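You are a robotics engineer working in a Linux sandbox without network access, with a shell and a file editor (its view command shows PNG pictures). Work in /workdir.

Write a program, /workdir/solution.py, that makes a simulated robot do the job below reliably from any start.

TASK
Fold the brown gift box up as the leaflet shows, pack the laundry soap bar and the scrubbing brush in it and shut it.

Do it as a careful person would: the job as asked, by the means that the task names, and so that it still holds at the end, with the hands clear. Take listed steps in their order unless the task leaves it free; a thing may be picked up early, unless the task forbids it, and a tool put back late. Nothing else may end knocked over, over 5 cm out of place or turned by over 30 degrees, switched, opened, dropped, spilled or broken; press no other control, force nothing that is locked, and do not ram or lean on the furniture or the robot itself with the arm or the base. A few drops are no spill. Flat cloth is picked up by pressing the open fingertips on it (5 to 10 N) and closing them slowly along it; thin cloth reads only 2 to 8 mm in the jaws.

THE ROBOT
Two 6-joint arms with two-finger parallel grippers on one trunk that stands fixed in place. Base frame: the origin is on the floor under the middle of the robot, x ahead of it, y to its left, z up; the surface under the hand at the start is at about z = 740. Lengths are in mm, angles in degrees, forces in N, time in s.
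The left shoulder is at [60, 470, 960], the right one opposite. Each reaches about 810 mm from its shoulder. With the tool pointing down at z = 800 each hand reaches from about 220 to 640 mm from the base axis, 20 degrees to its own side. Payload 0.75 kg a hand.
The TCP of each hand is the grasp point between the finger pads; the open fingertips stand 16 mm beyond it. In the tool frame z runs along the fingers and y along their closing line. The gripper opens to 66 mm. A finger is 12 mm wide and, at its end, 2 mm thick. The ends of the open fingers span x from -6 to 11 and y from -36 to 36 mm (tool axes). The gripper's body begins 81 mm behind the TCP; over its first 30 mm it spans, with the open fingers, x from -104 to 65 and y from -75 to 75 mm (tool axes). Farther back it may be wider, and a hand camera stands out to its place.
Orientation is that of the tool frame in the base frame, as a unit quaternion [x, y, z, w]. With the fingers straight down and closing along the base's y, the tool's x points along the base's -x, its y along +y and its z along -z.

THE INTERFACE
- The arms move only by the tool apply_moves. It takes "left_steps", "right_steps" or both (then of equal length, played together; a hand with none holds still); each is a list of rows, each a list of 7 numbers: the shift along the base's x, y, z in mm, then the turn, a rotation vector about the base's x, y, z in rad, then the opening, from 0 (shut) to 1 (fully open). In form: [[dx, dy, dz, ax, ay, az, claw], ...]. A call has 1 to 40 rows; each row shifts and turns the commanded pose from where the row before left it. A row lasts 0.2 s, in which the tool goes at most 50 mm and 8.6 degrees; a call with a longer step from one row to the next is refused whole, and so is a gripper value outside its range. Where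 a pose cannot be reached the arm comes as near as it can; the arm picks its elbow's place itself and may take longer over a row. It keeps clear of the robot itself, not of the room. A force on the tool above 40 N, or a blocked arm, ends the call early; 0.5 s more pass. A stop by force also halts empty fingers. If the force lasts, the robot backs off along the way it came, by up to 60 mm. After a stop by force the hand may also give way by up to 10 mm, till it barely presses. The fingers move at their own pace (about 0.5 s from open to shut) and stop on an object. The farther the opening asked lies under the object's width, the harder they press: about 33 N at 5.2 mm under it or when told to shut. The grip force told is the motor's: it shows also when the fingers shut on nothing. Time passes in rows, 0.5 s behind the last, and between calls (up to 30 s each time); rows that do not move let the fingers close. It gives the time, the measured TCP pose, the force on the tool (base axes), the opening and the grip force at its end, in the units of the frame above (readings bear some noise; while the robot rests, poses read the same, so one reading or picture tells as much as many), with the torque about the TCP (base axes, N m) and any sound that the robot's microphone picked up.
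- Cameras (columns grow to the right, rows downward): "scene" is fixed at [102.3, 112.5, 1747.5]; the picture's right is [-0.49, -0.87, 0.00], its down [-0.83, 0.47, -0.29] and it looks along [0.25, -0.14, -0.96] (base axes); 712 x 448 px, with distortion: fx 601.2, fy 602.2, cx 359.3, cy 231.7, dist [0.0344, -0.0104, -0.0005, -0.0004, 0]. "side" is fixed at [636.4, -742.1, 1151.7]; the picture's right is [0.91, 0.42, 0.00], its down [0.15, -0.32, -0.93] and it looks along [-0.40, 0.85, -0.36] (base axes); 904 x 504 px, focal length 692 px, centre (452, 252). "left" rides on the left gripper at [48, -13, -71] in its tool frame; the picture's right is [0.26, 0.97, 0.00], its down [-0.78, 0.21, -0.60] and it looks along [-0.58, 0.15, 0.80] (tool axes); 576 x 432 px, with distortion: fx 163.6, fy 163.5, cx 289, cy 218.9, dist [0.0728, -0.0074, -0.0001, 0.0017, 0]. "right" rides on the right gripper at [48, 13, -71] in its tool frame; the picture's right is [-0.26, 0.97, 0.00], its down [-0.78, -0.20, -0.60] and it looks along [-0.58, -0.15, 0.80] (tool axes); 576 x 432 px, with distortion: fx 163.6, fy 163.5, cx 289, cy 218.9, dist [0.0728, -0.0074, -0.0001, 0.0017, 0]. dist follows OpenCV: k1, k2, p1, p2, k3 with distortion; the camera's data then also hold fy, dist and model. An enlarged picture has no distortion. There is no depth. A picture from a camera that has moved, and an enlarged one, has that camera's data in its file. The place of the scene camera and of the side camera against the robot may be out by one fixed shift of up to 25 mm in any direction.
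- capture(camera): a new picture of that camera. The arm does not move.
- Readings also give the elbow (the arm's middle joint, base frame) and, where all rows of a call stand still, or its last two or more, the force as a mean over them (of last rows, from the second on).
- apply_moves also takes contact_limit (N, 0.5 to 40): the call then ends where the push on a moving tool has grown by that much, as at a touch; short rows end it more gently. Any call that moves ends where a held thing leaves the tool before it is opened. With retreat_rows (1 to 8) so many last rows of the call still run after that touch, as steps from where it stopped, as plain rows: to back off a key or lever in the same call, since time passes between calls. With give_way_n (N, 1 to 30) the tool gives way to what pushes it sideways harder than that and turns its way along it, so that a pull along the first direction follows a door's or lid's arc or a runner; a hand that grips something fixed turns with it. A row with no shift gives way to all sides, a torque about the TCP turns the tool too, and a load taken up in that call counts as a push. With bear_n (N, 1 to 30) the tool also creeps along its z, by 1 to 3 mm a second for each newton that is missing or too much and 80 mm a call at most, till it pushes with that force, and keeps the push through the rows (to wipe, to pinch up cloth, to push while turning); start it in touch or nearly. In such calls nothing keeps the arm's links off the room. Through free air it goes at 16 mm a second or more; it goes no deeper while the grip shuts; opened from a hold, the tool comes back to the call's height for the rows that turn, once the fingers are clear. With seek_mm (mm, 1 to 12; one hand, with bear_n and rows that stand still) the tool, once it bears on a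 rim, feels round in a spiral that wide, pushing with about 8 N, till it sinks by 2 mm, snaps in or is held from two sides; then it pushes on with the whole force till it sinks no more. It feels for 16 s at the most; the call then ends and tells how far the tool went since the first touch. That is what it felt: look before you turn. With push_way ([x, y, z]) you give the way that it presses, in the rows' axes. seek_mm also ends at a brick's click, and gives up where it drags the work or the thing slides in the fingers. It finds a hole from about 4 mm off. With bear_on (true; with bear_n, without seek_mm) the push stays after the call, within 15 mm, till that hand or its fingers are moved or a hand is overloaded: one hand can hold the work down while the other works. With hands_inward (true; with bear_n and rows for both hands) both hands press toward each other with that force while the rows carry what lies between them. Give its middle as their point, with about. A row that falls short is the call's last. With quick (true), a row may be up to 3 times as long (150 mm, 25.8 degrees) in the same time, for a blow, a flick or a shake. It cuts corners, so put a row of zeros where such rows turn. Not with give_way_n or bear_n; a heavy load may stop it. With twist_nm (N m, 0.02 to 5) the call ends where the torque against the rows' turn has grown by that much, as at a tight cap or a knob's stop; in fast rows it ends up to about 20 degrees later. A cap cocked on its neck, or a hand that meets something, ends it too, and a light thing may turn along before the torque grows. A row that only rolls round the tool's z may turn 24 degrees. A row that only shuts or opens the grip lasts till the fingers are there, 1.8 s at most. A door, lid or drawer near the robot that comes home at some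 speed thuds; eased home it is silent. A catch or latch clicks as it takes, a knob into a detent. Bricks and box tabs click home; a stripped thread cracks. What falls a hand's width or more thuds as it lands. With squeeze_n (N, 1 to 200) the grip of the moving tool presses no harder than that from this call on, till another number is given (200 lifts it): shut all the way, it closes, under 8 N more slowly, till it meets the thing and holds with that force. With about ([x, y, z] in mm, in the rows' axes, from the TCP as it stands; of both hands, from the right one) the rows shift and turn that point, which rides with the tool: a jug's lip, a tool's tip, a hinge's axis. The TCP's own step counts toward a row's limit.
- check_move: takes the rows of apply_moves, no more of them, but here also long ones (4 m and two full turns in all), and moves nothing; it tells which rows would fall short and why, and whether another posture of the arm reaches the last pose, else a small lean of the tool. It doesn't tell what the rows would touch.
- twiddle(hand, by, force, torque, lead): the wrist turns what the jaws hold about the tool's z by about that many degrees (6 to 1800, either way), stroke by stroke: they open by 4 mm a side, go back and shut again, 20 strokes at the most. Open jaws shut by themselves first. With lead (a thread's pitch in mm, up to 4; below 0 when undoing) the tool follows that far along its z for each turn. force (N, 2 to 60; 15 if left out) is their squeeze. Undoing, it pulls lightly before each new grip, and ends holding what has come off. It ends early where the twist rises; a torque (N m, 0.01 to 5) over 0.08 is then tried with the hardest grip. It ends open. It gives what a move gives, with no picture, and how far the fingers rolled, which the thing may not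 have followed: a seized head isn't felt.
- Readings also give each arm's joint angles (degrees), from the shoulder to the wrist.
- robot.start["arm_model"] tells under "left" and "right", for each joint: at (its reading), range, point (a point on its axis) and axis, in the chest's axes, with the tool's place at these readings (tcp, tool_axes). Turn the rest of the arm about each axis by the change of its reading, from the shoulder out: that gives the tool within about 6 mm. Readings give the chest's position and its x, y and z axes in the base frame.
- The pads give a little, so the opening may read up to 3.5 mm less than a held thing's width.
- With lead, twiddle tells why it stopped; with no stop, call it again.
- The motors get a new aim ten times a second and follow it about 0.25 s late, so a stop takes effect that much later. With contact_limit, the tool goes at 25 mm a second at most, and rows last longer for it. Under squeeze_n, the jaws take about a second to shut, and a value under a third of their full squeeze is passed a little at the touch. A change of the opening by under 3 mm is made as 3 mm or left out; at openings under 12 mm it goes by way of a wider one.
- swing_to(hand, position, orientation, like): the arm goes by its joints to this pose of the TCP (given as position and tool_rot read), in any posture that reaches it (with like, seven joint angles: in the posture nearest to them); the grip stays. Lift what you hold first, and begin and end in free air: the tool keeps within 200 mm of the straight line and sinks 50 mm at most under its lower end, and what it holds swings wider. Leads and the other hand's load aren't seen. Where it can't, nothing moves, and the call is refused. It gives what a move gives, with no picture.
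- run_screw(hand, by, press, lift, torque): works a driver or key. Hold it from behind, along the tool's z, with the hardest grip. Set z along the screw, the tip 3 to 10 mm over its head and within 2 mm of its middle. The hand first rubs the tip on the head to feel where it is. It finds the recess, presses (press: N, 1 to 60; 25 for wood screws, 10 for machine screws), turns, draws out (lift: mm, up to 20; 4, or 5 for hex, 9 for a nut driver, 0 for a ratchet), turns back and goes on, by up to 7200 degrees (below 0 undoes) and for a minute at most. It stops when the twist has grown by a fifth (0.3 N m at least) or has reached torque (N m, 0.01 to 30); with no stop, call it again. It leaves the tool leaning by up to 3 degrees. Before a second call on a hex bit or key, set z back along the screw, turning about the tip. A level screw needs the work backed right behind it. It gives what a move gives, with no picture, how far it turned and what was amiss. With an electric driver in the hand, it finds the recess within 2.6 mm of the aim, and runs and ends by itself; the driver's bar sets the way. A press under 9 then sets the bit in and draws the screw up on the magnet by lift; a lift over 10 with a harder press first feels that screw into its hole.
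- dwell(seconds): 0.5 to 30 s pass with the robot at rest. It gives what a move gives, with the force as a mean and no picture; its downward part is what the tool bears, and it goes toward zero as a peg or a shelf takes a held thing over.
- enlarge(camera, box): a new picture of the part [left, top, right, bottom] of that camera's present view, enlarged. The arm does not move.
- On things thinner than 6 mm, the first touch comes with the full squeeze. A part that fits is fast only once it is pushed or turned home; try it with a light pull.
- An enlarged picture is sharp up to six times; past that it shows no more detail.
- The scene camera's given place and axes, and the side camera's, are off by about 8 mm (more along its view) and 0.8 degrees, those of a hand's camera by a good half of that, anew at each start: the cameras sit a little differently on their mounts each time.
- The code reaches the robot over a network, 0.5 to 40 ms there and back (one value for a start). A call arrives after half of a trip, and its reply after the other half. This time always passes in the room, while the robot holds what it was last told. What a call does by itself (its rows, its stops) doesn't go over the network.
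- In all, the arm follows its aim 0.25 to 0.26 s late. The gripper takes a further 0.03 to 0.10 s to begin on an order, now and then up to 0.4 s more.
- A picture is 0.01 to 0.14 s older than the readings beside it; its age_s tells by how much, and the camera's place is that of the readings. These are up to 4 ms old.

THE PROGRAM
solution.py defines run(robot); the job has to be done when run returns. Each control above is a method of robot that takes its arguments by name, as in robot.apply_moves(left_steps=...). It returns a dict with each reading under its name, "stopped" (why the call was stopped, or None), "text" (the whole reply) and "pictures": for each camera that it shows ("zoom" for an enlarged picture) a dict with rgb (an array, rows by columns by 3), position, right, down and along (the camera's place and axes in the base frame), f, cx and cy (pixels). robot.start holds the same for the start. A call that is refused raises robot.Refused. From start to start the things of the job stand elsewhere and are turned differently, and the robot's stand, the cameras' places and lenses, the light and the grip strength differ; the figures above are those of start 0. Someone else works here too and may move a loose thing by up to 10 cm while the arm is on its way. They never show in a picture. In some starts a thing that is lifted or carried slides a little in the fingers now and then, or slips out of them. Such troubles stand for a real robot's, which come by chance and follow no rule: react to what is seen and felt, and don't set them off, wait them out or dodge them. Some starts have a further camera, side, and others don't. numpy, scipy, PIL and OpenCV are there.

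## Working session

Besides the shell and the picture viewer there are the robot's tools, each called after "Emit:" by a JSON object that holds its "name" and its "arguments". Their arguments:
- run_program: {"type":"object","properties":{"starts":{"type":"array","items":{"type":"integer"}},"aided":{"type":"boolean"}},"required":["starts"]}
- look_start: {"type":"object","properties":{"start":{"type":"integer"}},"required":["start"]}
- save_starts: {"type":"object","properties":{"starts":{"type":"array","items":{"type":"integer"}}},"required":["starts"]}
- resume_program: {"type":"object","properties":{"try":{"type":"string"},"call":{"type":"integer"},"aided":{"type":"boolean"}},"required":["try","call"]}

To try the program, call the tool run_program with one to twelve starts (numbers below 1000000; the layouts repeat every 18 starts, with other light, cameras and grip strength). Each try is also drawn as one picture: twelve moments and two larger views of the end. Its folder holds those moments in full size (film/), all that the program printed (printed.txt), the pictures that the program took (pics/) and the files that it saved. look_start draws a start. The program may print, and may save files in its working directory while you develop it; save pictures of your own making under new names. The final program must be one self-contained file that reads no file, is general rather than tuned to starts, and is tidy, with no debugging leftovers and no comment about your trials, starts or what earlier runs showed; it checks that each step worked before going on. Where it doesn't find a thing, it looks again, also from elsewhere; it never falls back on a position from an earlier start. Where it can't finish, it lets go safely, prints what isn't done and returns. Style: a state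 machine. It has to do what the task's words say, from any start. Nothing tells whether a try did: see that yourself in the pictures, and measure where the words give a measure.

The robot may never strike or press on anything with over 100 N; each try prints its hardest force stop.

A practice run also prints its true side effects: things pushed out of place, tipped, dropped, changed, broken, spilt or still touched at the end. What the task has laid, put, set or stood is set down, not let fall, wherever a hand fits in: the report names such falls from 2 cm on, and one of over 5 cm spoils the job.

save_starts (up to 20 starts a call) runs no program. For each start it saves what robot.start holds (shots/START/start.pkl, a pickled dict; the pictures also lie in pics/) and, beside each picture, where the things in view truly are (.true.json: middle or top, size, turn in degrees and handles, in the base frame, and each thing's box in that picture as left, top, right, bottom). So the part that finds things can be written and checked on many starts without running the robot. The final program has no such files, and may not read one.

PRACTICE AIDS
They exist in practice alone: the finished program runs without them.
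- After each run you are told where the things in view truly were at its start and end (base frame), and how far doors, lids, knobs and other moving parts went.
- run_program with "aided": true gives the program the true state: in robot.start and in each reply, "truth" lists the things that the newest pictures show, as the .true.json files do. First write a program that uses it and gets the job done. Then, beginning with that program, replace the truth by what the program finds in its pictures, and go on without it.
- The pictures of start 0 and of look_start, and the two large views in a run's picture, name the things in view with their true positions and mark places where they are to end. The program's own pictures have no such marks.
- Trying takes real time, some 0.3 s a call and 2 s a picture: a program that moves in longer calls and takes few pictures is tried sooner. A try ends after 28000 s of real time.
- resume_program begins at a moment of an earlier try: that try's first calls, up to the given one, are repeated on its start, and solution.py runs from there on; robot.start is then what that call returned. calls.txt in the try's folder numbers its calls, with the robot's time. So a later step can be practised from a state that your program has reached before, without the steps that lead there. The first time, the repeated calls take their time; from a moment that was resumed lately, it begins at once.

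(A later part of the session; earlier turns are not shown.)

```bash
cd /workdir; ls; wc -l src/*.py; cp -r src src_bak_068; cat src/m2_rig.py
```

```text
__pycache__
dev
pics
runs
shots
solution.py
src
src_bak_053
src_bak_056
src_bak_057
src_bak_066
src_bak_067
start0
   269 src/m1_model.py
   239 src/m2_rig.py
   217 src/m3_plan.py
   465 src/m4_vision.py
   648 src/m5_skills.py
   330 src/m6_slide.py
   315 src/m7_job.py
   101 src/m8_states.py
  2584 total


# ---------------------------------------------------------------- moving the arms

@dataclass
class Pose:
    """A pose of the tool with its opening."""
    tcp: np.ndarray
    rot: np.ndarray
    width: float

    def seen_from(self, frame):
        return Pose(frame(self.tcp), frame.rot @ self.rot, self.width)

    def shifted(self, by):
        return Pose(self.tcp + by, self.rot, self.width)

    def opened(self, width):
        return Pose(self.tcp, self.rot, width)

    def tip(self, finger=0):
        """The tip of the finger on the tool's +y (1) or -y (-1) side, or the point between the tips."""
        return self.tcp + self.rot @ (TIP + Y * finger * self.width / 2)


def posture(hand, pose):
    """The joint angles and the opening for a pose."""
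    return np.append(arm_inverse(hand, pose.tcp, pose.rot)[0], pose.width)


def posed(hand, q):
    return Pose(*arm_forward(hand, q)[:2], q[6])


def tip_at(point, rot, width=0.0, finger=0):
    """The pose that puts a fingertip at a point."""
    return Pose(point - rot @ (TIP + Y * finger * width / 2), rot, width)


def swung(pose, finger, axis, degrees):
    """The pose turned about one of its fingertips."""
    return tip_at(pose.tip(finger), turn(axis, degrees) @ pose.rot, pose.width, finger)


def nudged(frame, by):
    """A frame shifted by the first three numbers and turned about its origin by the last three."""
    return Frame(from_rotvec(np.radians(by[3:])) @ frame.rot, frame.origin + by[:3])


class Calibration:
    """How an arm truly stands against its readings: offsets of its joints, of its foot and of its camera's mount."""
    SPREAD = np.array([0.6, 0.5, 0.5, 2.0, 2.0, 3.0, 6.0, 3.0, 2.5, 0.25, 0.25, 0.1, 4.3, 3.0, 4.3, 0.4, 0.4, 0.4])
    DRIFT = np.array([0.02, 0.02, 0.02, 0.06, 0.06, 0.06, 0.4, 0.4, 0.4, 0.02, 0.02, 0, 0, 0, 0, 0, 0, 0])
    MOUNT = slice(12, 18)

    def __init__(self, hand, values=np.zeros(18)):
        s, shoulder = MIRROR[hand], Frame(np.eye(3), SHOULDER[hand])
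        self.hand, self.offsets = hand, np.append(values[:6], 0)
        self.foot = nudged(shoulder, values[6:12]) @ shoulder.inverse()
        axes = tool_axes((-0.5767, -0.1527 * s, 0.8025), np.array([-0.7758, -0.2052 * s, -0.5966]))
        self.mount = nudged(Frame(axes, np.array([48.0, 13.0 * s, -71.0])), values[self.MOUNT])

    def true_pose(self, read):
        return posed(self.hand, posture(self.hand, read) + self.offsets).seen_from(self.foot)

    def read_posture(self, pose):
        return posture(self.hand, pose.seen_from(self.foot.inverse())) - self.offsets

    def camera(self, pose):
        return Frame(pose.rot, pose.tcp) @ self.mount


class Rig:
    """The robot's two arms.

    `aim` is where each tool would rest now if nothing touched it. What is `sent` differs from that by the joints'
    sag, and by their friction, which makes each joint trail in the direction of its `lead`.
    """

    def __init__(self, robot):
        self.robot = robot
        self.reply = robot.start
        self.heard = ""
        self.calibration = {hand: Calibration(hand) for hand in HANDS}
        self.aim = {hand: self.pose(hand) for hand in HANDS}
        self.lead = {hand: np.zeros(6) for hand in HANDS}
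        self.sent = {hand: self.command(hand) for hand in HANDS}

    def take(self, reply):
        if "left_position" in reply:
            self.reply = reply
            self.heard += reply["text"]
        return reply

    def recalibrate(self, calibration):
        hand = calibration.hand
        self.aim[hand] = calibration.true_pose(posed(hand, self.calibration[hand].read_posture(self.aim[hand])))
        self.calibration[hand] = calibration

    def pose(self, hand):
        return self.calibration[hand].true_pose(self.reading(hand))

    def reading(self, hand):
        rot = Rotation.from_quat(self.reply[f"{hand}_tool_rot"]).as_matrix()
        width = float(np.clip(self.reply[f"{hand}_width"], 0, JAW))
        return Pose(np.array(self.reply[f"{hand}_position"], float), rot, width)

    def joints(self, hand):
        return np.delete(self.reply[f"{hand}_joint angles"], 2)

    def effort(self, hand):
        """The force with which the tool pushes."""
        return -np.array(self.reply[f"{hand}_force"], float)

    def moment(self, hand):
        return np.array(self.reply[f"{hand}_moment"], float)

    def command(self, hand):
        q = self.calibration[hand].read_posture(self.aim[hand])
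        return posed(hand, q + np.append(JOINT_PLAY * self.lead[hand] - JOINT_SAG, 0))

    def next_row(self, hand):
        """The row that takes the command as near to the aim as one row can."""
        last, goal = self.sent[hand], self.command(hand)
        shift, spin = capped(goal.tcp - last.tcp, 49.5), capped(to_rotvec(goal.rot @ last.rot.T), np.radians(8.5))
        self.sent[hand] = Pose(last.tcp + shift, from_rotvec(spin) @ last.rot, goal.width)
        return [*map(float, shift), *map(float, spin), float(np.clip(goal.width / JAW, 0, 1))]

    def rows_to(self, hand, poses, step, angle, stuck):
        rows = []
        for pose in poses:
            start = self.aim[hand]
            shift, spin = pose.tcp - start.tcp, to_rotvec(pose.rot @ start.rot.T)
            count = int(np.ceil(max(np.linalg.norm(shift) / step, np.degrees(np.linalg.norm(spin)) / angle, 1e-6)))
            for share in np.linspace(0, 1, count + 1)[1:]:
                before = posture(hand, self.aim[hand])
                self.aim[hand] = Pose(start.tcp + shift * share, from_rotvec(spin * share) @ start.rot, pose.width)
                if not stuck:
                    self.lead[hand] = np.clip(self.lead[hand] + 25 * (posture(hand, self.aim[hand]) - before)[:6], -1, 1)
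                rows.append(self.next_row(hand))
        while max(map(abs, (row := self.next_row(hand))[:6])) > 1e-4:
            rows.append(row)
        return rows

    def move(self, paths, step=40.0, angle=8.0, stuck=False, **options):
        """Takes the hands through their lists of poses, together. A tool that is stuck only changes its push."""
        rows = {hand: self.rows_to(hand, poses, step, angle, stuck) for hand, poses in paths.items()}
        count = max(map(len, rows.values()))
        for hand in rows:
            rows[hand] += [[0.0] * 6 + [rows[hand][-1][6]]] * (count - len(rows[hand]))
        for first in range(0, count, 40):
            steps = {f"{hand}_steps": part[first:first + 40] for hand, part in rows.items()}
            try:
                stopped = self.take(self.robot.apply_moves(**steps, **options))["stopped"]
            except self.robot.Refused as refusal:
                stopped = str(refusal)
            if stopped:
                for hand in rows:
                    self.sent[hand], self.lead[hand] = self.reading(hand).opened(self.aim[hand].width), np.zeros(6)
                    sagged = posed(hand, posture(hand, self.sent[hand]) + np.append(JOINT_SAG, 0))
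                    self.aim[hand] = self.calibration[hand].true_pose(sagged)
                raise Trouble(stopped)

    def go(self, hand, *poses, **options):
        self.move({hand: poses}, **options)

    def settle(self, *hands, within=1.5, tries=2):
        """In free air: takes the readings as the truth about the aims, and moves again where they are off."""
        goals = {hand: self.aim[hand] for hand in hands}
        for tries_left in range(tries, -1, -1):
            for hand in hands:
                self.aim[hand] = self.pose(hand).opened(goals[hand].width)
                self.sent[hand] = self.command(hand)
            off = {hand: [goal] for hand, goal in goals.items() if np.linalg.norm(goal.tcp - self.aim[hand].tcp) > within}
            if not off or not tries_left:
                return
            self.move(off)

    def sprung(self, hand, pose, force):
        """The aim at which the soft arm pushes with that much more force than it does at `pose`."""
        jacobian = arm_forward(hand, self.joints(hand))[2]
        give = jacobian @ (jacobian[:3].T @ force / JOINT_STIFFNESS)
        return Pose(pose.tcp + 1000 * give[:3], from_rotvec(give[3:]) @ pose.rot, pose.width)

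    def push(self, hand, force):
        self.go(hand, self.sprung(hand, self.aim[hand], force), stuck=True)

    def lag_force(self, hand, goal):
        """How much harder the arm would have to push to get its TCP to a goal."""
        jacobian = arm_forward(hand, self.joints(hand))[2][:3]
        return np.linalg.solve(1000 * jacobian @ (jacobian / JOINT_STIFFNESS).T, goal.tcp - self.pose(hand).tcp)

    def follow(self, paths, most=8.0, step=12.0, note=None):
        """Takes hands through pairs of a pose and the force expected there, and pushes up to `most` harder where they lag."""
        extra = {hand: np.zeros(3) for hand in paths}
        for stop in zip(*paths.values()):
            goals = dict(zip(paths, stop))
            self.move({hand: [self.sprung(hand, pose, force + extra[hand])] for hand, (pose, force) in goals.items()}, step=step)
            for hand, (pose, _) in goals.items():
                extra[hand] = capped(extra[hand] + 0.6 * self.lag_force(hand, pose), most)
            if note: note(f"lag {[np.round(pose.tcp - self.pose(hand).tcp) for hand, (pose, _) in goals.items()]}".replace("array", ""))

    def hold_force(self, hand, force, tries=2, within=2.5):
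        """Brings the push of a tool that is stuck on something to this force."""
        for _ in range(tries):
            error = force - self.effort(hand)
            if np.linalg.norm(error) < within:
                return
            self.push(hand, 0.7 * error)

    def touch(self, hand, pose):
        """Comes straight down to a pose, or on beyond it, until a fingertip touches something firm."""
        self.go(hand, pose.shifted(Z * 9), step=25)
        self.settle(hand, tries=0)
        free = self.effort(hand)[2]
        for depth in (1, 5, 9, 13, 17):
            self.go(hand, pose.shifted(-Z * depth), step=5)
            if free - self.effort(hand)[2] > 4.5:
                return
        raise Trouble("the finger found nothing to press on")

    def press_on(self, hand, pose, force):
        self.touch(hand, pose)
        self.hold_force(hand, force, tries=4, within=3.5)

    def lift_off(self, hand, height):
        """Takes the load off a pressing tool, and raises it, slowly at first."""
        here = self.pose(hand).opened(self.aim[hand].width)
        rising = [here.shifted(Z * z) for z in (0, 5, 10, 20, height)]
        self.go(hand, *rising, step=22)

    def wait(self, seconds):
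        self.take(self.robot.dwell(seconds=seconds))

    def picture(self, camera):
        return self.take(self.robot.capture(camera=camera))["pictures"][camera]

    def enlarged(self, camera, box):
        return self.take(self.robot.enlarge(camera=camera, box=[int(side) for side in box]))["pictures"]["zoom"]
```

```bash
cd /workdir; cat src/m5_skills.py | head -330
```

```text
# ---------------------------------------------------------------- the steps of folding

ANCHOR_PRESS = 22.0
SIDEWAYS = (-34, -22, -10, 0, 10, 22, 34)


@dataclass
class Hinge:
    """A crease that lies on the table, with the length of board beyond it."""
    out: np.ndarray
    at: float
    length: float

    @property
    def along(self):
        return np.cross(Z, self.out)

    @property
    def axis(self):
        return np.cross(self.out, Z)

    def radial(self, angle):
        return self.out * cosd(angle) + Z * sind(angle)

    def point(self, angle, radius, offset):
        return self.out * self.at + self.along * offset + Z * BOARD / 2 + self.radial(angle) * radius

    def facing(self, finger, lean, sideways):
        """The tool's orientation with that finger's pad facing the crease, leaning back from it and sideways."""
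        return turn(self.out, sideways) @ tool_axes(-self.out * sind(lean) - Z * cosd(lean), self.out * finger)


def hinge_of(name):
    return Hinge(PANELS[name].out, PANELS[name].at, PANELS[name].length)


def edge_of(name, angles):
    """The middle of a panel's outer edge."""
    panel = PANELS[name]
    return panel_frames(angles)[name](panel.out * (panel.at + panel.length))


def grid(xs, ys):
    return [np.array([x, y, BOARD]) for x in xs for y in ys]


class Step:
    """Something that one hand does to the box, mostly while the other hand pins the blank to the table."""
    touched = ()
    anchors = None
    push = 5.0
    result = {}

    def surcharge(self, hand, way, world):
        """What a way costs beyond its own poses."""
        return 0.0

    def worked(self, angles):
        return all(angles[name] > 0.45 * angle for name, angle in self.result.items() if angle > 0)

    def approach(self, plan, world):
        """The poses from which the hands begin."""
        goals = {plan.hand: plan.way.keys[0].seen_from(world.box)}
        if plan.anchor:
            goals[OTHER[plan.hand]] = plan.anchor.keys[0].seen_from(world.box)
        return goals

    def look(self, job, plan):
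        job.glance([OTHER[plan.hand] if plan.anchor else plan.hand])

    def anchor_cost(self, way, spots):
        """An anchor off the line of the push lets the blank swing round."""
        torque = self.push * abs(spots @ self.hinge.along - way.style.offset) / 1000
        return np.where(torque < 0.75, (torque / 0.45) ** 2, np.inf)

    def pin(self, job, plan, preload):
        """Presses the other hand's shut fingers on the blank, braced against the coming push. Returns the box's place."""
        hand, box = OTHER[plan.hand], job.world.box
        job.rig.press_on(hand, plan.anchor.keys[-1].seen_from(box), box.rot @ preload - ANCHOR_PRESS * Z)
        return job.glance([plan.hand], slid=3.0)

    def unpin(self, job, plan):
        job.rig.lift_off(OTHER[plan.hand], HOVER - 20)


@dataclass
class Grip:
    """How the working finger stands to a crease."""
    finger: int
    offset: float
    rot: np.ndarray
    lean: float = 0.0
    top: float = 0.0


class Nick(Step):
    """Bends a flat panel for the first time, so that its edge stays off the table.

    One finger presses on the board behind the crease, the other pinches the panel's edge, and the hand tips over.
    """
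    BEND = 33.0
    FIRST_LEAN = 6.0
    PRESS = 27.0
    SQUEEZE = 14.0

    def __init__(self, name, angles, offsets):
        self.name, self.hinge, self.touched = name, hinge_of(name), [name, PANELS[name].parent]
        self.result = {name: 12.0}
        hinge, ways = self.hinge, []
        for offset, finger, sideways in itertools.product(offsets, (1, -1), SIDEWAYS):
            grip = Grip(finger, offset, hinge.facing(finger, self.FIRST_LEAN, sideways))
            landed = tip_at(hinge.point(0, (hinge.length + JAW) / 2 + 0.7, offset) - Z * BOARD / 2, grip.rot, JAW, finger)
            level = swung(landed, finger, hinge.axis, self.FIRST_LEAN - 2.5)
            bent = [swung(level, -finger, hinge.axis, a) for a in (self.BEND / 2, self.BEND)]
            ways.append(Way((sideways / 22) ** 2 + abs(offset) / 200, [landed.shifted(Z * HOVER), landed, *bent], grip))
        self.work = Choice(ways, [(1, angles), (3, {**angles, name: self.BEND})], self.touched)

    def surcharge(self, hand, way, world):
        """The outer finger needs the table under it."""
        return 0.0 if world.edge.inverse()(world.box(way.keys[1].tip(way.style.finger)))[0] > 15 else np.inf

    def perform(self, job, plan):
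        rig, hand, finger = job.rig, plan.hand, plan.way.style.finger
        box = job.world.box
        axis, inward = box.rot @ self.hinge.axis, -box.rot @ self.hinge.out
        landing = plan.way.keys[1].seen_from(box)
        for _ in range(3):
            rig.press_on(hand, landing, -20 * Z)
            self.level(job, plan, axis)
            rig.push(hand, inward * 4)
            rig.go(hand, rig.aim[hand].opened(0), stuck=True, squeeze_n=self.SQUEEZE)
            pinch = rig.pose(hand)
            job.note(f"pinched {pinch.width:.1f}")
            if not self.hinge.length - 20 < pinch.width < self.hinge.length - 1:
                break
            # The inner finger stands on the panel itself; the outer one has found the edge.
            self.let_go(rig, hand, finger)
            landing = tip_at(pinch.tip(finger) - inward * 3.5, turn(axis, -2) @ pinch.rot, JAW, finger)
        else:
            raise Trouble(f"no pinch across the crease of the {self.name}")
        for bend in (6, 7, 7, 7, 6):
            if rig.pose(hand).width < self.hinge.length - 8:
                break
            pinch = swung(rig.aim[hand].opened(rig.pose(hand).width), -finger, axis, bend)
            rig.go(hand, rig.sprung(hand, pinch, -0.6 * Z * (self.PRESS + rig.effort(hand)[2])).opened(0), angle=2.5, stuck=True)
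            job.note(f"bent {rig.pose(hand).width:.1f}")
        self.let_go(rig, hand, finger)
        rig.go(hand, rig.aim[hand].shifted(Z * 45), step=25)

    def let_go(self, rig, hand, finger):
        """Eases the grip and the press, and opens fully only when the inner finger is off the board."""
        here = rig.pose(hand)
        eased = tip_at(here.tip(-finger), here.rot, min(JAW, here.width + 5), -finger)
        rig.go(hand, eased, eased.shifted(Z * 12), step=14, squeeze_n=200)
        rig.go(hand, tip_at(here.tip(-finger) + Z * 14, here.rot, JAW, -finger))

    def level(self, job, plan, axis):
        """Tips the pressing hand until the inner finger bears the load and the outer one just clears the table."""
        rig, hand, finger = job.rig, plan.hand, plan.way.style.finger
        floor = None
        for _ in range(18):
            press = -rig.effort(hand)[2]
            balance = np.clip(rig.moment(hand) @ axis / max(press, 10) / (JAW / 2000), -1, 1)
            outer = rig.pose(hand).tip(finger)[2]
            if balance > -0.25:
                floor = outer
            job.note(f"level out {outer:.2f} bal {balance:.2f}")
            if floor is None:
                stride = -1.2
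            elif balance > -0.65:
                stride = 1.2 if balance > 0.5 else 0.5
            elif outer - floor > 0.6:
                stride = 0.2 - (outer - floor)
            else:
                return
            tipped = swung(rig.aim[hand], finger * balance, axis, stride)
            rig.go(hand, rig.sprung(hand, tipped, Z * 0.5 * (press - self.PRESS)), stuck=True)
        raise Trouble("the fingers did not come level")


class Fold(Step):
    """Gets a finger under a panel's raised edge and bends it over, so far that it stands when it has sprung back."""
    OPENING = 30.0
    TOE_IN = 6.0
    DEPTH = 11.0
    push = 7.0

    def __init__(self, name, angles, offsets, spots, top=165.0, press=29.0):
        self.name, self.top, self.press = name, top, press
        self.result = {name: 0.57 * top - 7.5}
        self.result.update({ear: -35.0 for ear in EARS if PANELS[ear].parent == name})
        self.hinge, self.touched = self.crease(angles)
        self.start = np.clip(np.degrees(np.arcsin(self.edge_height(angles) / self.hinge.length)), 4, 70)
        bends, ways = np.linspace(45, top, 4), []
        for offset, finger, lean, sideways in itertools.product(offsets, (1, -1), (16, 24, 32), SIDEWAYS):
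            grip = Grip(finger, offset, self.hinge.facing(finger, lean, sideways), lean)
            outside = self.on_arc(grip, self.start).shifted(self.hinge.out * 20)
            keys = [outside.shifted(Z * HOVER), outside, *(self.on_arc(grip, a) for a in bends)]
            ways.append(Way((sideways / 34) ** 2 + ((lean - 24) / 14) ** 2, keys, grip))
        stages = [{**angles, name: a} for a in bends]
        self.work = Choice(ways, [(1, angles), *enumerate(stages, 2)], self.touched)
        self.anchors = Choice(anchor_ways(lying(spots, angles)), [(1, stage) for stage in stages[1:]])

    def crease(self, angles):
        return hinge_of(self.name), [self.name]

    def edge_height(self, angles):
        return min(edge_of(self.name, angles)[2], self.hinge.length)

    def on_arc(self, grip, angle):
        """While the panel is low its edge rests on the pad; then the fingertip bears on its face."""
        slope = max(90 - grip.lean - self.TOE_IN, angle)
        edge = self.hinge.point(angle, self.hinge.length, grip.offset)
        depth = min(self.DEPTH, (edge[2] - 4) / sind(slope)) if angle < 90 else self.DEPTH
        return tip_at(edge - self.hinge.radial(slope) * depth, grip.rot, self.OPENING, grip.finger)

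    def force_at(self, angle):
        """Across the panel to bend it, and toward the crease to keep the hold while the panel is low."""
        return self.hinge.radial(angle + 90) * 300 / self.hinge.length - self.hinge.radial(angle) * np.interp(angle, (15, 80), (7, 0))

    def sweep(self, job, plan, angles):
        box = job.world.box
        path = [(self.on_arc(plan.way.style, a).seen_from(box), box.rot @ self.force_at(a)) for a in angles]
        job.rig.follow({plan.hand: path}, most=6, note=job.note)

    def perform(self, job, plan):
        rig, hand = job.rig, plan.hand
        box = self.pin(job, plan, self.hinge.out * 4)
        rig.go(hand, plan.way.keys[1].seen_from(box), step=25)
        rig.go(hand, self.on_arc(plan.way.style, self.start).shifted(self.hinge.out * 11).seen_from(box))
        rig.settle(hand, within=1.2)
        rig.go(hand, self.on_arc(plan.way.style, self.start).shifted(-self.hinge.out * 2).seen_from(box), step=7)
        reach = min(self.top, 150)
        self.sweep(job, plan, [self.start + 4, *np.linspace(self.start + 16, reach, int((reach - self.start) / 26) + 2)])
        if self.press:
            for share in (0.6, 0.85, 1, 1):
                rig.hold_force(hand, box.rot @ self.hinge.radial(self.top + 85) * self.press * share, tries=1)
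                job.note("press")
        back = [self.on_arc(plan.way.style, a).seen_from(box) for a in np.linspace(reach, self.result[self.name] - 9, 4)]
        rig.go(hand, *back, back[-1].shifted(Z * 45 + box.rot @ self.hinge.out * 15), step=20)
        self.unpin(job, plan)


class StandSide(Fold):
    """Pushes a side upright again. Tucking its ears leaves it leaning outward."""
    push = 3.0

    def __init__(self, name, angles, spots):
        super().__init__(name, angles, (-30, 0, 30), spots, top=94.0, press=0.0)
        self.result = {name: 85.0}


class RaiseFront(Fold):
    """Lifts the front wall, with the wall top and the inner wall on it, until it stands against the sides."""

    def __init__(self, angles):
        spots = grid((-55, -25, 0, 25, 55), (-10, 20, 45))
        super().__init__("front wall", angles, (-20, 0, 20), spots, top=92.0, press=0.0)

    def crease(self, angles):
        reach = np.linalg.norm(edge_of("inner wall", angles)[1:] + (76.5, 0))
        return Hinge(-Y, 76.5, reach), ROLL

    def edge_height(self, angles):
        return min(edge_of("inner wall", angles)[2], self.hinge.length)


@functools.cache
def ear_frame(name, angle, side_angle):
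    return panel_frames({PANELS[name].parent: side_angle, name: angle})[name]


class TuckEar(Step):
    """Sweeps an ear round until it nearly lies against its side, so that it stays turned in.

    A push on the ear's top edge tips the side over, so the finger leans such that its tip pushes, low down.
    """
    RADIUS = 45.0
    HEIGHT = 18.0
    TOP = 55.8
    LAST = 172.0

    def __init__(self, name, angles):
        side = PANELS[name].parent
        self.name, self.touched, self.result = name, [name, side], {name: 88.0, side: 72.0}
        self.up, self.away, self.side_angle = PANELS[side].out, PANELS[name].out, angles[side]
        self.start, ways = angles[name] - 17, []
        normals = np.array([ear_frame(name, a, 88.0).rot[:, 2] for a in (5, 55)])
        inside = ear_frame(name, min(0, angles[name]), self.side_angle).inverse()
        for (lean, rot), finger in itertools.product(tool_turns((10, 19, 28), 30, 20), (1, -1)):
            low = (FINGER_EDGES * (1, finger, 1) @ rot.T @ normals.T).max() < 0.04 or self.start > 30
            for tilt in (0, 20, 36) if low and finger * rot[:, 1] @ normals[0] < -0.6 else ():
                grip = Grip(finger, 0.0, rot, tilt)
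                first, *rest = (self.on_arc(grip, a) for a in (self.start, 45, 90, 130, self.LAST))
                if min(inside(first.tip(-finger) - rot[:, 2] * above)[2] for above in (0, 38)) > 12:
                    cost = (lean / 26) ** 2 + tilt / 90 + (70 - self.yielded(grip)) / 20
                    ways.append(Way(cost, [first.shifted(Z * 75), first, *rest], grip))
        self.work = Choice(ways, [(key, {**angles, side: 80}) for key in range(1, 6)], self.touched)
        spots = lying(grid(-self.up[0] * np.array([0, 25, 50]), (-105, -50, -25, 0, 25, 50, 105)), angles)
        self.anchors = Choice(anchor_ways(spots), [(1, angles), (1, {**angles, name: 90})])

    def tool_at(self, grip, angle):
        """The hand leans outward at first, and may tilt inward as the ear comes round."""
        return turn(np.cross(self.up, Z), np.interp(angle, (60, 150), (0, grip.lean))) @ grip.rot

    def yielded(self, grip):
        """The angle to which the side gives way in the end, until only the fingertip bears on the ear."""
        edges = FINGER_EDGES * (1, grip.finger, 1) @ self.tool_at(grip, self.LAST).T
        return float(np.clip(np.round(np.degrees(np.arctan2(edges[:, 2], edges @ self.up)).min() - 2), 48, 68))

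    def frame(self, grip, angle):
        side_angle = np.interp(angle, (0, 70, 110, 150), (self.side_angle, 89, 84, self.yielded(grip)))
        return ear_frame(self.name, angle, side_angle)

    def on_arc(self, grip, angle):
        """The pose in which the finger just touches the ear at this angle."""
        frame, tool, height = self.frame(grip, angle), self.tool_at(grip, angle), self.HEIGHT
        rot = (frame.rot.T @ tool) * (1, grip.finger, 1)
        tips, edges = FINGER_CORNERS @ rot.T, FINGER_EDGES @ rot.T
        tops = tips + edges * ((self.TOP - height - tips @ self.up) / (edges @ self.up))[:, None]
        tip = self.up * (91.5 + height) + self.away * (73.2 + self.RADIUS) - Z * max(tips[:, 2].max(), tops[:, 2].max())
        return tip_at(frame(tip), tool, np.interp(angle, (0, 60, 115, 150), (JAW, 40, 36, 14)), grip.finger)

    def anchor_cost(self, way, spots):
        return (np.linalg.norm(spots - self.up * 91.5 - self.away * 73.2, axis=1) / 220) ** 2 + (abs(spots[:, 1]) > 76)

    def perform(self, job, plan):
        rig, hand, grip = job.rig, plan.hand, plan.way.style
```

```bash
cd /workdir; cat src/m5_skills.py | sed -n 330,648p
```

```text
        rig, hand, grip = job.rig, plan.hand, plan.way.style
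        box = self.pin(job, plan, np.zeros(3))
        rig.go(hand, plan.way.keys[1].seen_from(box), step=25)
        rig.settle(hand, within=3, tries=1)
        angles = np.linspace(self.start, self.LAST, int((self.LAST - self.start) / 28) + 2)[1:]
        path = [(self.on_arc(grip, a).seen_from(box), box.rot @ self.frame(grip, a).rot[:, 2] * 3) for a in (*angles, self.LAST)]
        rig.follow({hand: path}, most=4, note=job.note)
        back = [self.on_arc(grip, a).seen_from(box) for a in (140, 115, 95)]
        rig.go(hand, *back, back[-1].shifted(Z * 65), step=20)
        self.unpin(job, plan)


RIDGE = np.array([0.0, -71.0, 61.0])
FRONT = [*ROLL, *EARS[:2]]


def ridge_ways(leans, most_across):
    """Shut fingers that press on the top of the front wall, with their breadth across it."""
    ways = anchor_ways([RIDGE + X * x for x in (-72, -50, -25, 0, 25, 50, 72)], leans, 30, 30)
    return [way for way in ways if abs(way.keys[1].rot[1, 0]) > 0.55 and abs(way.keys[1].rot[1, 2]) < sind(most_across)]


class PressTabs(Step):
    """Presses the rolled wall down and rocks it a little, so that its tabs click into their slots."""
    name = "tabs"
    touched = FRONT
    result = {"front wall": 90.0, "wall top": 90.0, "inner wall": 90.0, "tabs": 1}
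    PRESS = 24.0

    def __init__(self, angles):
        self.work = Choice(ridge_ways((0, 14, 27, 38), 24), [(1, angles)], self.touched)

    def rock(self, job, hand):
        for push in (-5, 10, -10, 10, -5):
            job.rig.push(hand, job.world.box.rot @ Y * push)
        job.note("rocked")
        job.rig.lift_off(hand, HOVER - 20)

    def check(self, job):
        if "click" not in job.rig.heard:
            raise Trouble("the tabs did not click")

    def perform(self, job, plan):
        job.rig.press_on(plan.hand, plan.way.keys[1].seen_from(job.world.box), -self.PRESS * Z)
        self.rock(job, plan.hand)
        self.check(job)


class RollOver(Step):
    """Rolls the inner wall over the front ears and pinches it to the front wall, while the other hand presses it home."""
    # The leading fingertip's y and z, the tool's lean and opening, and the push along y and z.
    OVER = [(-135, 80, 25, 30, 1, 0), (-110, 95, 25, 30, 3, 0), (-80, 100, 25, 30, 4, 0), (-62, 98, 22, 34, 4, -1),
            (-45, 89, 15, 42, 2, -3), (-33, 76, 8, 52, 0, -4), (-27, 60, 3, 60, 0, -6)]
    AGAIN = [(-76, 72, 32, 66, 0, 0), (-52, 79, 32, 66, 3, 0), (-34, 81, 30, 66, 4, 0), (-20, 77, 24, 66, 4, 0),
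             (-17, 63, 12, 64, 3, -3)]
    DOWN = [(-27, 47, 0, 60, -1, -6), (-30, 35, 0, 58, -3, -5), (-37, 25, 0, 50, -4, -4), (-46, 17, 0, 42, -5, -2),
            (-54, 14, 0, 34, -6, 0)]
    name = "inner wall"
    touched = FRONT
    push = 8.0
    pinched = {"front wall": 90.0, "wall top": 70.0, "inner wall": 110.0}
    result = PressTabs.result

    def __init__(self, angles):
        self.hinge, rolled = hinge_of("front wall"), {**angles, **self.pinched}
        if angles["wall top"] + angles["inner wall"] > 70:
            self.path = np.array(self.AGAIN + self.DOWN, float)
        else:
            self.path = np.array(self.OVER + self.DOWN, float)
            leaning = self.hinge.length * (self.hinge.radial(min(angles["front wall"], 90)) - Z)
            self.path[:2, :2] += np.outer((1, 0.67), leaning[1:])
        ways = []
        for offset, finger, sideways in itertools.product((-52, -30, 30, 52), (1, -1), SIDEWAYS[1:-1]):
            grip = Grip(finger, offset, None, sideways)
            keys = [self.at(grip, *self.path[row, :4]) for row in (0, 2, -6, -3, -1)]
            ways.append(Way((sideways / 26) ** 2, [keys[0].shifted(Z * 65), *keys], grip))
        self.work = Choice(ways, [(1, angles), (4, rolled), (5, rolled)], self.touched)
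        spots = lying(grid((-55, -25, 0, 25, 55), (20, 45, 100, 120)), angles)
        self.anchors = Choice(anchor_ways(spots), [(1, {**angles, "front wall": 90.0}), (1, rolled)])
        self.tabs = PressTabs(rolled)

    def at(self, grip, y, z, lean, width):
        return tip_at(np.array([grip.offset, y, z]), self.hinge.facing(grip.finger, lean, grip.lean), width, -grip.finger)

    def anchor_cost(self, way, spots):
        return super().anchor_cost(way, spots) + 0.5 * (spots[:, 1] > 76)

    def presser(self, hand, way, world):
        """The cost and the way of the other hand's press on the ridge beside the pinch."""
        pinch = self.at(way.style, -68, 12, 0, 20).seen_from(world.box)
        mine = arm_balls(hand, pinch.tcp + np.outer((0, 70), Z), np.array([pinch.rot] * 2), np.array([20, 60]))
        numbers, costs, balls = self.tabs.work.within_reach(OTHER[hand], world)
        costs = np.append(costs + crowding(arm_gap(mine, balls).min(1)), np.inf)
        return costs.min(), self.tabs.work.ways[numbers[costs.argmin()]] if costs.min() < np.inf else None

    def surcharge(self, hand, way, world):
        return self.presser(hand, way, world)[0] / 2

    def perform(self, job, plan):
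        rig, hand, other, grip = job.rig, plan.hand, OTHER[plan.hand], plan.way.style
        press = self.presser(hand, plan.way, job.world)[1]
        box = self.pin(job, plan, -Y * 3)
        rig.go(hand, plan.way.keys[1].seen_from(box), step=25)
        rig.settle(hand, within=3, tries=1)
        path = [(self.at(grip, *row[:4]).seen_from(box), box.rot @ (0, *row[4:])) for row in self.path[1:]]
        rig.follow({hand: path}, most=6, note=job.note)
        rig.go(hand, rig.sprung(hand, self.at(grip, -60, 14, 0, 18).seen_from(box), box.rot @ (0, -4, 2)).opened(0), step=12)
        for force in ((-7, 5), (-3, 2), (-11, 6), (-4, 2), (-13, 7)):
            rig.hold_force(hand, box.rot @ (0, *force), tries=1, within=0)
            job.note(f"pinch {rig.pose(hand).width:.1f}")
            if rig.pose(hand).width < 10:
                break
        rig.hold_force(hand, -4 * Z, tries=1)
        self.unpin(job, plan)
        job.expect(self.pinched)
        travel(rig, job.world, {other: press.keys[0].seen_from(box)}, busy=hand)
        rig.settle(other, within=3, tries=1)
        box = job.glance([other], slid=3.0)
        rig.press_on(other, press.keys[1].seen_from(box), -self.tabs.PRESS * Z)
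        job.note("pressed")
        here = rig.pose(hand)
        rig.go(hand, *[rig.aim[hand].opened(here.width + 5)] * 2, stuck=True)
        job.note("eased")
        rig.go(hand, here.opened(26))
        self.tabs.rock(job, other)
        wide = tip_at(here.tip(grip.finger) + box.rot @ (0, -9, 3), here.rot, 30 if "click" in rig.heard else 60, grip.finger)
        rig.go(hand, wide, wide.shifted(Z * 75), step=16)
        self.tabs.check(job)


class RaiseBack(Step):
    """Takes a standing wing between the fingers, and draws the lid and the back wall up by it."""
    name = "back wall"
    touched = WINGS
    result = {"back wall": 32.0, "lid": 0.0}
    TOP, RELEASE = 86.0, 46.0

    def __init__(self, angles):
        self.angles, self.start, ways = angles, max(0.0, angles["back wall"]), []
        turns = np.linspace(self.start, self.TOP, 4)
        for side, finger, inward, first, last in itertools.product((-1, 1), (1, -1), (-6, 2, 10), (-30, -10, 10, 30), (30, 36, 42)):
            grip = Grip(finger, side, turn(Y, -side * inward) @ tool_axes(-Z, X * finger), first, last)
            keys = [self.at(grip, a, 34) for a in turns]
            cost = ((inward - 4) / 14) ** 2 + (first + 30) / 120 + (42 - last) / 30
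            ways.append(Way(cost, [keys[0].shifted(Z * 65), *keys, self.clear(grip)], grip))
        stages = [self.stage(a) for a in turns]
        self.work = Choice(ways, enumerate(stages, 1), self.touched)
        spots = grid((-55, -30, 0, 30, 55), (-38, -12, 14))
        self.anchors = Choice(anchor_ways(spots, (0, 12, 22, 32), rolls=30), [(0, self.stage(self.RELEASE)), (1, stages[-1])])

    def stage(self, angle):
        """The lid's crease gives a little, so that the hand never pulls the boards straight."""
        return {**self.angles, "back wall": angle, "lid": self.angles["lid"] + 6 * (angle - self.start) / (self.TOP - self.start)}

    def at(self, grip, angle, width):
        """The hand leans less than the wing turns; the wing pivots between the fingertips."""
        wing = panel_frames(self.stage(angle))[WINGS[grip.offset > 0]]
        rot = turn(X, np.interp(angle, (0, self.TOP), (grip.lean, grip.top))) @ grip.rot
        return tip_at(wing((grip.offset * 120, 190, BOARD / 2 + 2)), rot, width)

    def clear(self, grip):
        return self.at(grip, self.RELEASE, 30).shifted((0, -25, 40))

    def anchor_cost(self, way, spots):
        return (14 - spots[:, 1]) / 80

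    def perform(self, job, plan):
        rig, hand, grip = job.rig, plan.hand, plan.way.style
        box = self.pin(job, plan, np.zeros(3))
        rig.go(hand, self.at(grip, self.start, 34).seen_from(box), step=25)
        rig.settle(hand, within=2, tries=1)
        rig.go(hand, *[rig.aim[hand].opened(0)] * 4)
        job.note(f"gripped {rig.pose(hand).width:.1f}")
        for part in (np.linspace(self.start, self.TOP, 10)[1:], np.linspace(self.TOP, self.RELEASE, 5)[1:]):
            rig.go(hand, *(self.at(grip, a, 0).seen_from(box) for a in part), step=20)
            job.note(f"raised {rig.pose(hand).width:.1f}")
        here = rig.aim[hand].opened(30)
        rig.go(hand, here, here, self.clear(grip).seen_from(box), step=20)
        self.unpin(job, plan)


SHUT_CORNERS = np.vstack([FINGER_CORNERS, FINGER_CORNERS * (1, -1, 1)])
SHUT_EDGES = np.vstack([FINGER_EDGES, FINGER_EDGES * (1, -1, 1)])


def slant(rot, toward):
    """By how much the flank of the shut fingers that faces `toward` leans back from the upright."""
    edges = SHUT_EDGES @ rot.T
    return np.degrees(np.arctan2(-edges @ toward, edges[:, 2])).min()


def corner_at(point, rot, toward):
    """The pose in which that corner of the shut fingertips which lies farthest `toward` is at a point."""
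    corners = SHUT_CORNERS @ rot.T
    reach = corners @ toward
    return tip_at(point - corners[reach > reach.max() - 0.7].mean(0), rot)


class ShutLid(Step):
    """One hand pushes the lid over and bears on it. The other holds the box at first, and then turns the flap in.

    Only the flap's spring against the inner wall keeps the lid shut, so it is bent no further than it has to be.
    """
    name = "lid"
    touched = ["lid", "lid flap"]
    result = {"back wall": 90.0, "lid": 90.0, "lid flap": 90.0}
    UNPINNED, POISED, ENTERED = 133.0, 153.0, 165.0  # directions of the lid
    # The lid's direction and the push on it; the y and z of the tucking fingertips, and their push along y and z.
    TUCK = [(153, 2, -90, 82, 1.5, -0.5), (153, 3, -80, 75, 3, 0), (153, 4, -70, 72, 4, 0), (153, 4.5, -61, 70, 5, 0),
            (156, 5, -61, 70, 5, 1), (160, 5, -61, 70, 5, 1), (163, 5, -62, 70, 5, 1), (166, 5, -66, 70, 3, 1)]

    def __init__(self, angles):
        self.angles, self.hinge, ways = angles, hinge_of("back wall"), []
        self.start = min(angles["back wall"] + angles["lid"], self.UNPINNED - 5)
        turns = np.linspace(self.start, self.POISED, 5)[1:]
        for offset, (lean, rot) in itertools.product((-36, -18, 0, 18, 36), tool_turns((15, 26, 34, 42), 30, 30)):
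            if slant(rot, -Y) > max(33 - self.start, 95 - self.start - angles["lid flap"], -10):
                grip = Grip(0, offset, rot, slant(rot, -Y))
                outside = self.on_lid(grip, self.start).shifted(Y * 22)
                keys = [outside.shifted(Z * 60), outside, *(self.on_lid(grip, a) for a in turns)]
                ways.append(Way((lean / 55) ** 2 + abs(offset) / 90 + max(0, 42 - self.start - grip.lean) / 15, keys, grip))
        self.work = Choice(ways, [(1, angles), *enumerate(map(self.stage, turns), 2)], self.touched)
        holds = []
        for x, (lean, rot) in itertools.product((-36, -18, 0, 18, 36), tool_turns((26, 32, 38, 44), 20, 30)):
            pose = corner_at(RIDGE + (x, -2, 0), rot, -Z)
            if 1 < slant(rot, Y) < 14:
                holds.append(Way((lean / 55) ** 2, [pose.shifted((0, -55, 45)), pose], RIDGE + X * x))
        self.anchors = Choice(holds, [(0, self.stage(self.POISED)), (1, self.stage(self.UNPINNED))], FRONT)

    def stage(self, direction):
        """The creases when the lid points this way. The back wall comes upright before the lid bends much further."""
        upright = min(max(100 + 1.6 * self.angles["lid"], 100, self.start + 5), 135)
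        back = np.interp(direction, (self.start, upright), (self.angles["back wall"], 90))
        return {**self.angles, "back wall": back, "lid": direction - back}

    def on_lid(self, grip, direction):
        """At first the lid's edge rests on the flank of the fingers; then their tips bear on its face.

        Once the box stands free they slip toward the crease, or else they would drag it along.
        """
        slope = max(90 - grip.lean, direction)
        edge = panel_frames(self.stage(direction))["lid"]((grip.offset, PANELS["lid flap"].at + BOARD / 2, 0))
        depth = np.interp(direction, (self.UNPINNED - 3, self.POISED), (24, 50))
        return corner_at(edge - self.hinge.radial(slope) * depth, grip.rot, self.hinge.radial(slope + 90))

    def before_flap(self, hold, y, z):
        """The pose in which the tucking fingertips reach in to this y and z, well above the ridge."""
        pose = corner_at(np.array([hold.style[0], y, z]), hold.keys[1].rot, Y)
        return pose.shifted(Z * max(0, hold.keys[1].tcp[2] + 4 - pose.tcp[2]))

    def anchor_cost(self, way, spots):
        return ((spots[:, 0] - way.style.offset) / 24) ** 2

    def bearing(self, job, direction, force):
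        """The pose that takes the lid on from where it was last seen to this direction, and the push there."""
        seen, pose = self.seen
        box, crease = job.world.box, self.hinge.point(90, self.hinge.length, 0)
        tip = crease + turn(self.hinge.axis, direction - seen) @ (box.inverse()(pose.tip()) - crease)
        slip = self.hinge.radial(direction) * 0.3 * max(0, direction - seen)
        return tip_at(box(tip - slip), pose.rot), box.rot @ self.hinge.radial(direction + 95) * force

    def swing_over(self, job, plan):
        rig, hand, other, grip = job.rig, plan.hand, OTHER[plan.hand], plan.way.style
        rig.press_on(other, plan.anchor.keys[1].seen_from(job.world.box), -18 * Z)
        box = job.glance([hand], slid=3.0)
        rig.go(hand, plan.way.keys[1].seen_from(box), step=25)
        rig.settle(hand, within=3, tries=1)
        rig.go(hand, *(self.on_lid(grip, a).seen_from(box) for a in np.linspace(self.start, self.UNPINNED + 3, 14)), step=20)
        job.note("over")
        here, back = rig.pose(other).opened(0), plan.anchor.keys[0].seen_from(box)
        rig.go(other, here, here.shifted(Z * 8), back, step=14)
        rig.go(hand, *(self.on_lid(grip, a).seen_from(box) for a in (self.UNPINNED + 10, self.POISED)), step=8)
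        job.note("down")

    def see_lid(self, job, plan):
        """Looks how far the lid has come, which is about as far as the fingers on it tell."""
        rig, box = job.rig, job.world.box
        lever = box.inverse()(rig.pose(plan.hand).tip()) - self.hinge.point(90, self.hinge.length, 0)
        job.expect({"back wall": 90.0}, doubt=1.5)
        job.expect({"lid": np.degrees(np.arctan2(lever[2], lever[1])) % 360 - 87}, doubt=3.0)
        job.glance([OTHER[plan.hand]], slid=6.0)
        self.seen = job.world.angles["back wall"] + job.world.angles["lid"], rig.pose(plan.hand)

    def tuck_flap(self, job, plan):
        """The flank of the fingers takes the flap's edge in, and then guides it down past the ridge."""
        rig, hand, other, hold = job.rig, plan.hand, OTHER[plan.hand], plan.anchor
        rig.settle(other, within=2, tries=1)
        self.see_lid(job, plan)
        box = job.world.box
        rig.go(other, self.before_flap(hold, -106, 94).seen_from(box), step=14)
        rig.settle(other, within=2, tries=1)
        job.note(f"poised {self.seen[0]:.0f}")
        on_lid = [self.bearing(job, *row[:2]) for row in self.TUCK]
        on_flap = [(self.before_flap(hold, *row[2:4]).seen_from(box), box.rot @ (0, *row[4:])) for row in self.TUCK]
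        rig.follow({hand: on_lid, other: on_flap}, most=3, step=8, note=job.note)
        here = rig.pose(other).opened(0)
        rig.go(other, here.shifted(box.rot @ (0, -14, 4)), hold.keys[0].seen_from(box), step=12)
        job.note("let go")

    def press_home(self, job, plan):
        rig, hand = job.rig, plan.hand
        rig.follow({hand: [self.bearing(job, a, 4) for a in (173, 180)]}, most=3, step=8, note=job.note)
        for _ in range(5):
            if rig.effort(hand)[2] < -14:
                break
            rig.push(hand, -Z * 5)
            job.note("down")
        rig.lift_off(hand, HOVER - 20)

    def perform(self, job, plan):
        for phase in (self.swing_over, self.tuck_flap, self.press_home):
            phase(job, plan)


def lying(spots, angles):
    """Those spots that lie well within a panel that is flat on the table."""
    frames = panel_frames(angles)
    flat = [PANELS[name].outline for name, frame in frames.items() if frame.rot[2, 2] > cosd(4)]
    return [spot for spot in spots if any(cuboid_distance(spot[:2], o.min(0), o.max(0)) < -8 for o in flat)]
```

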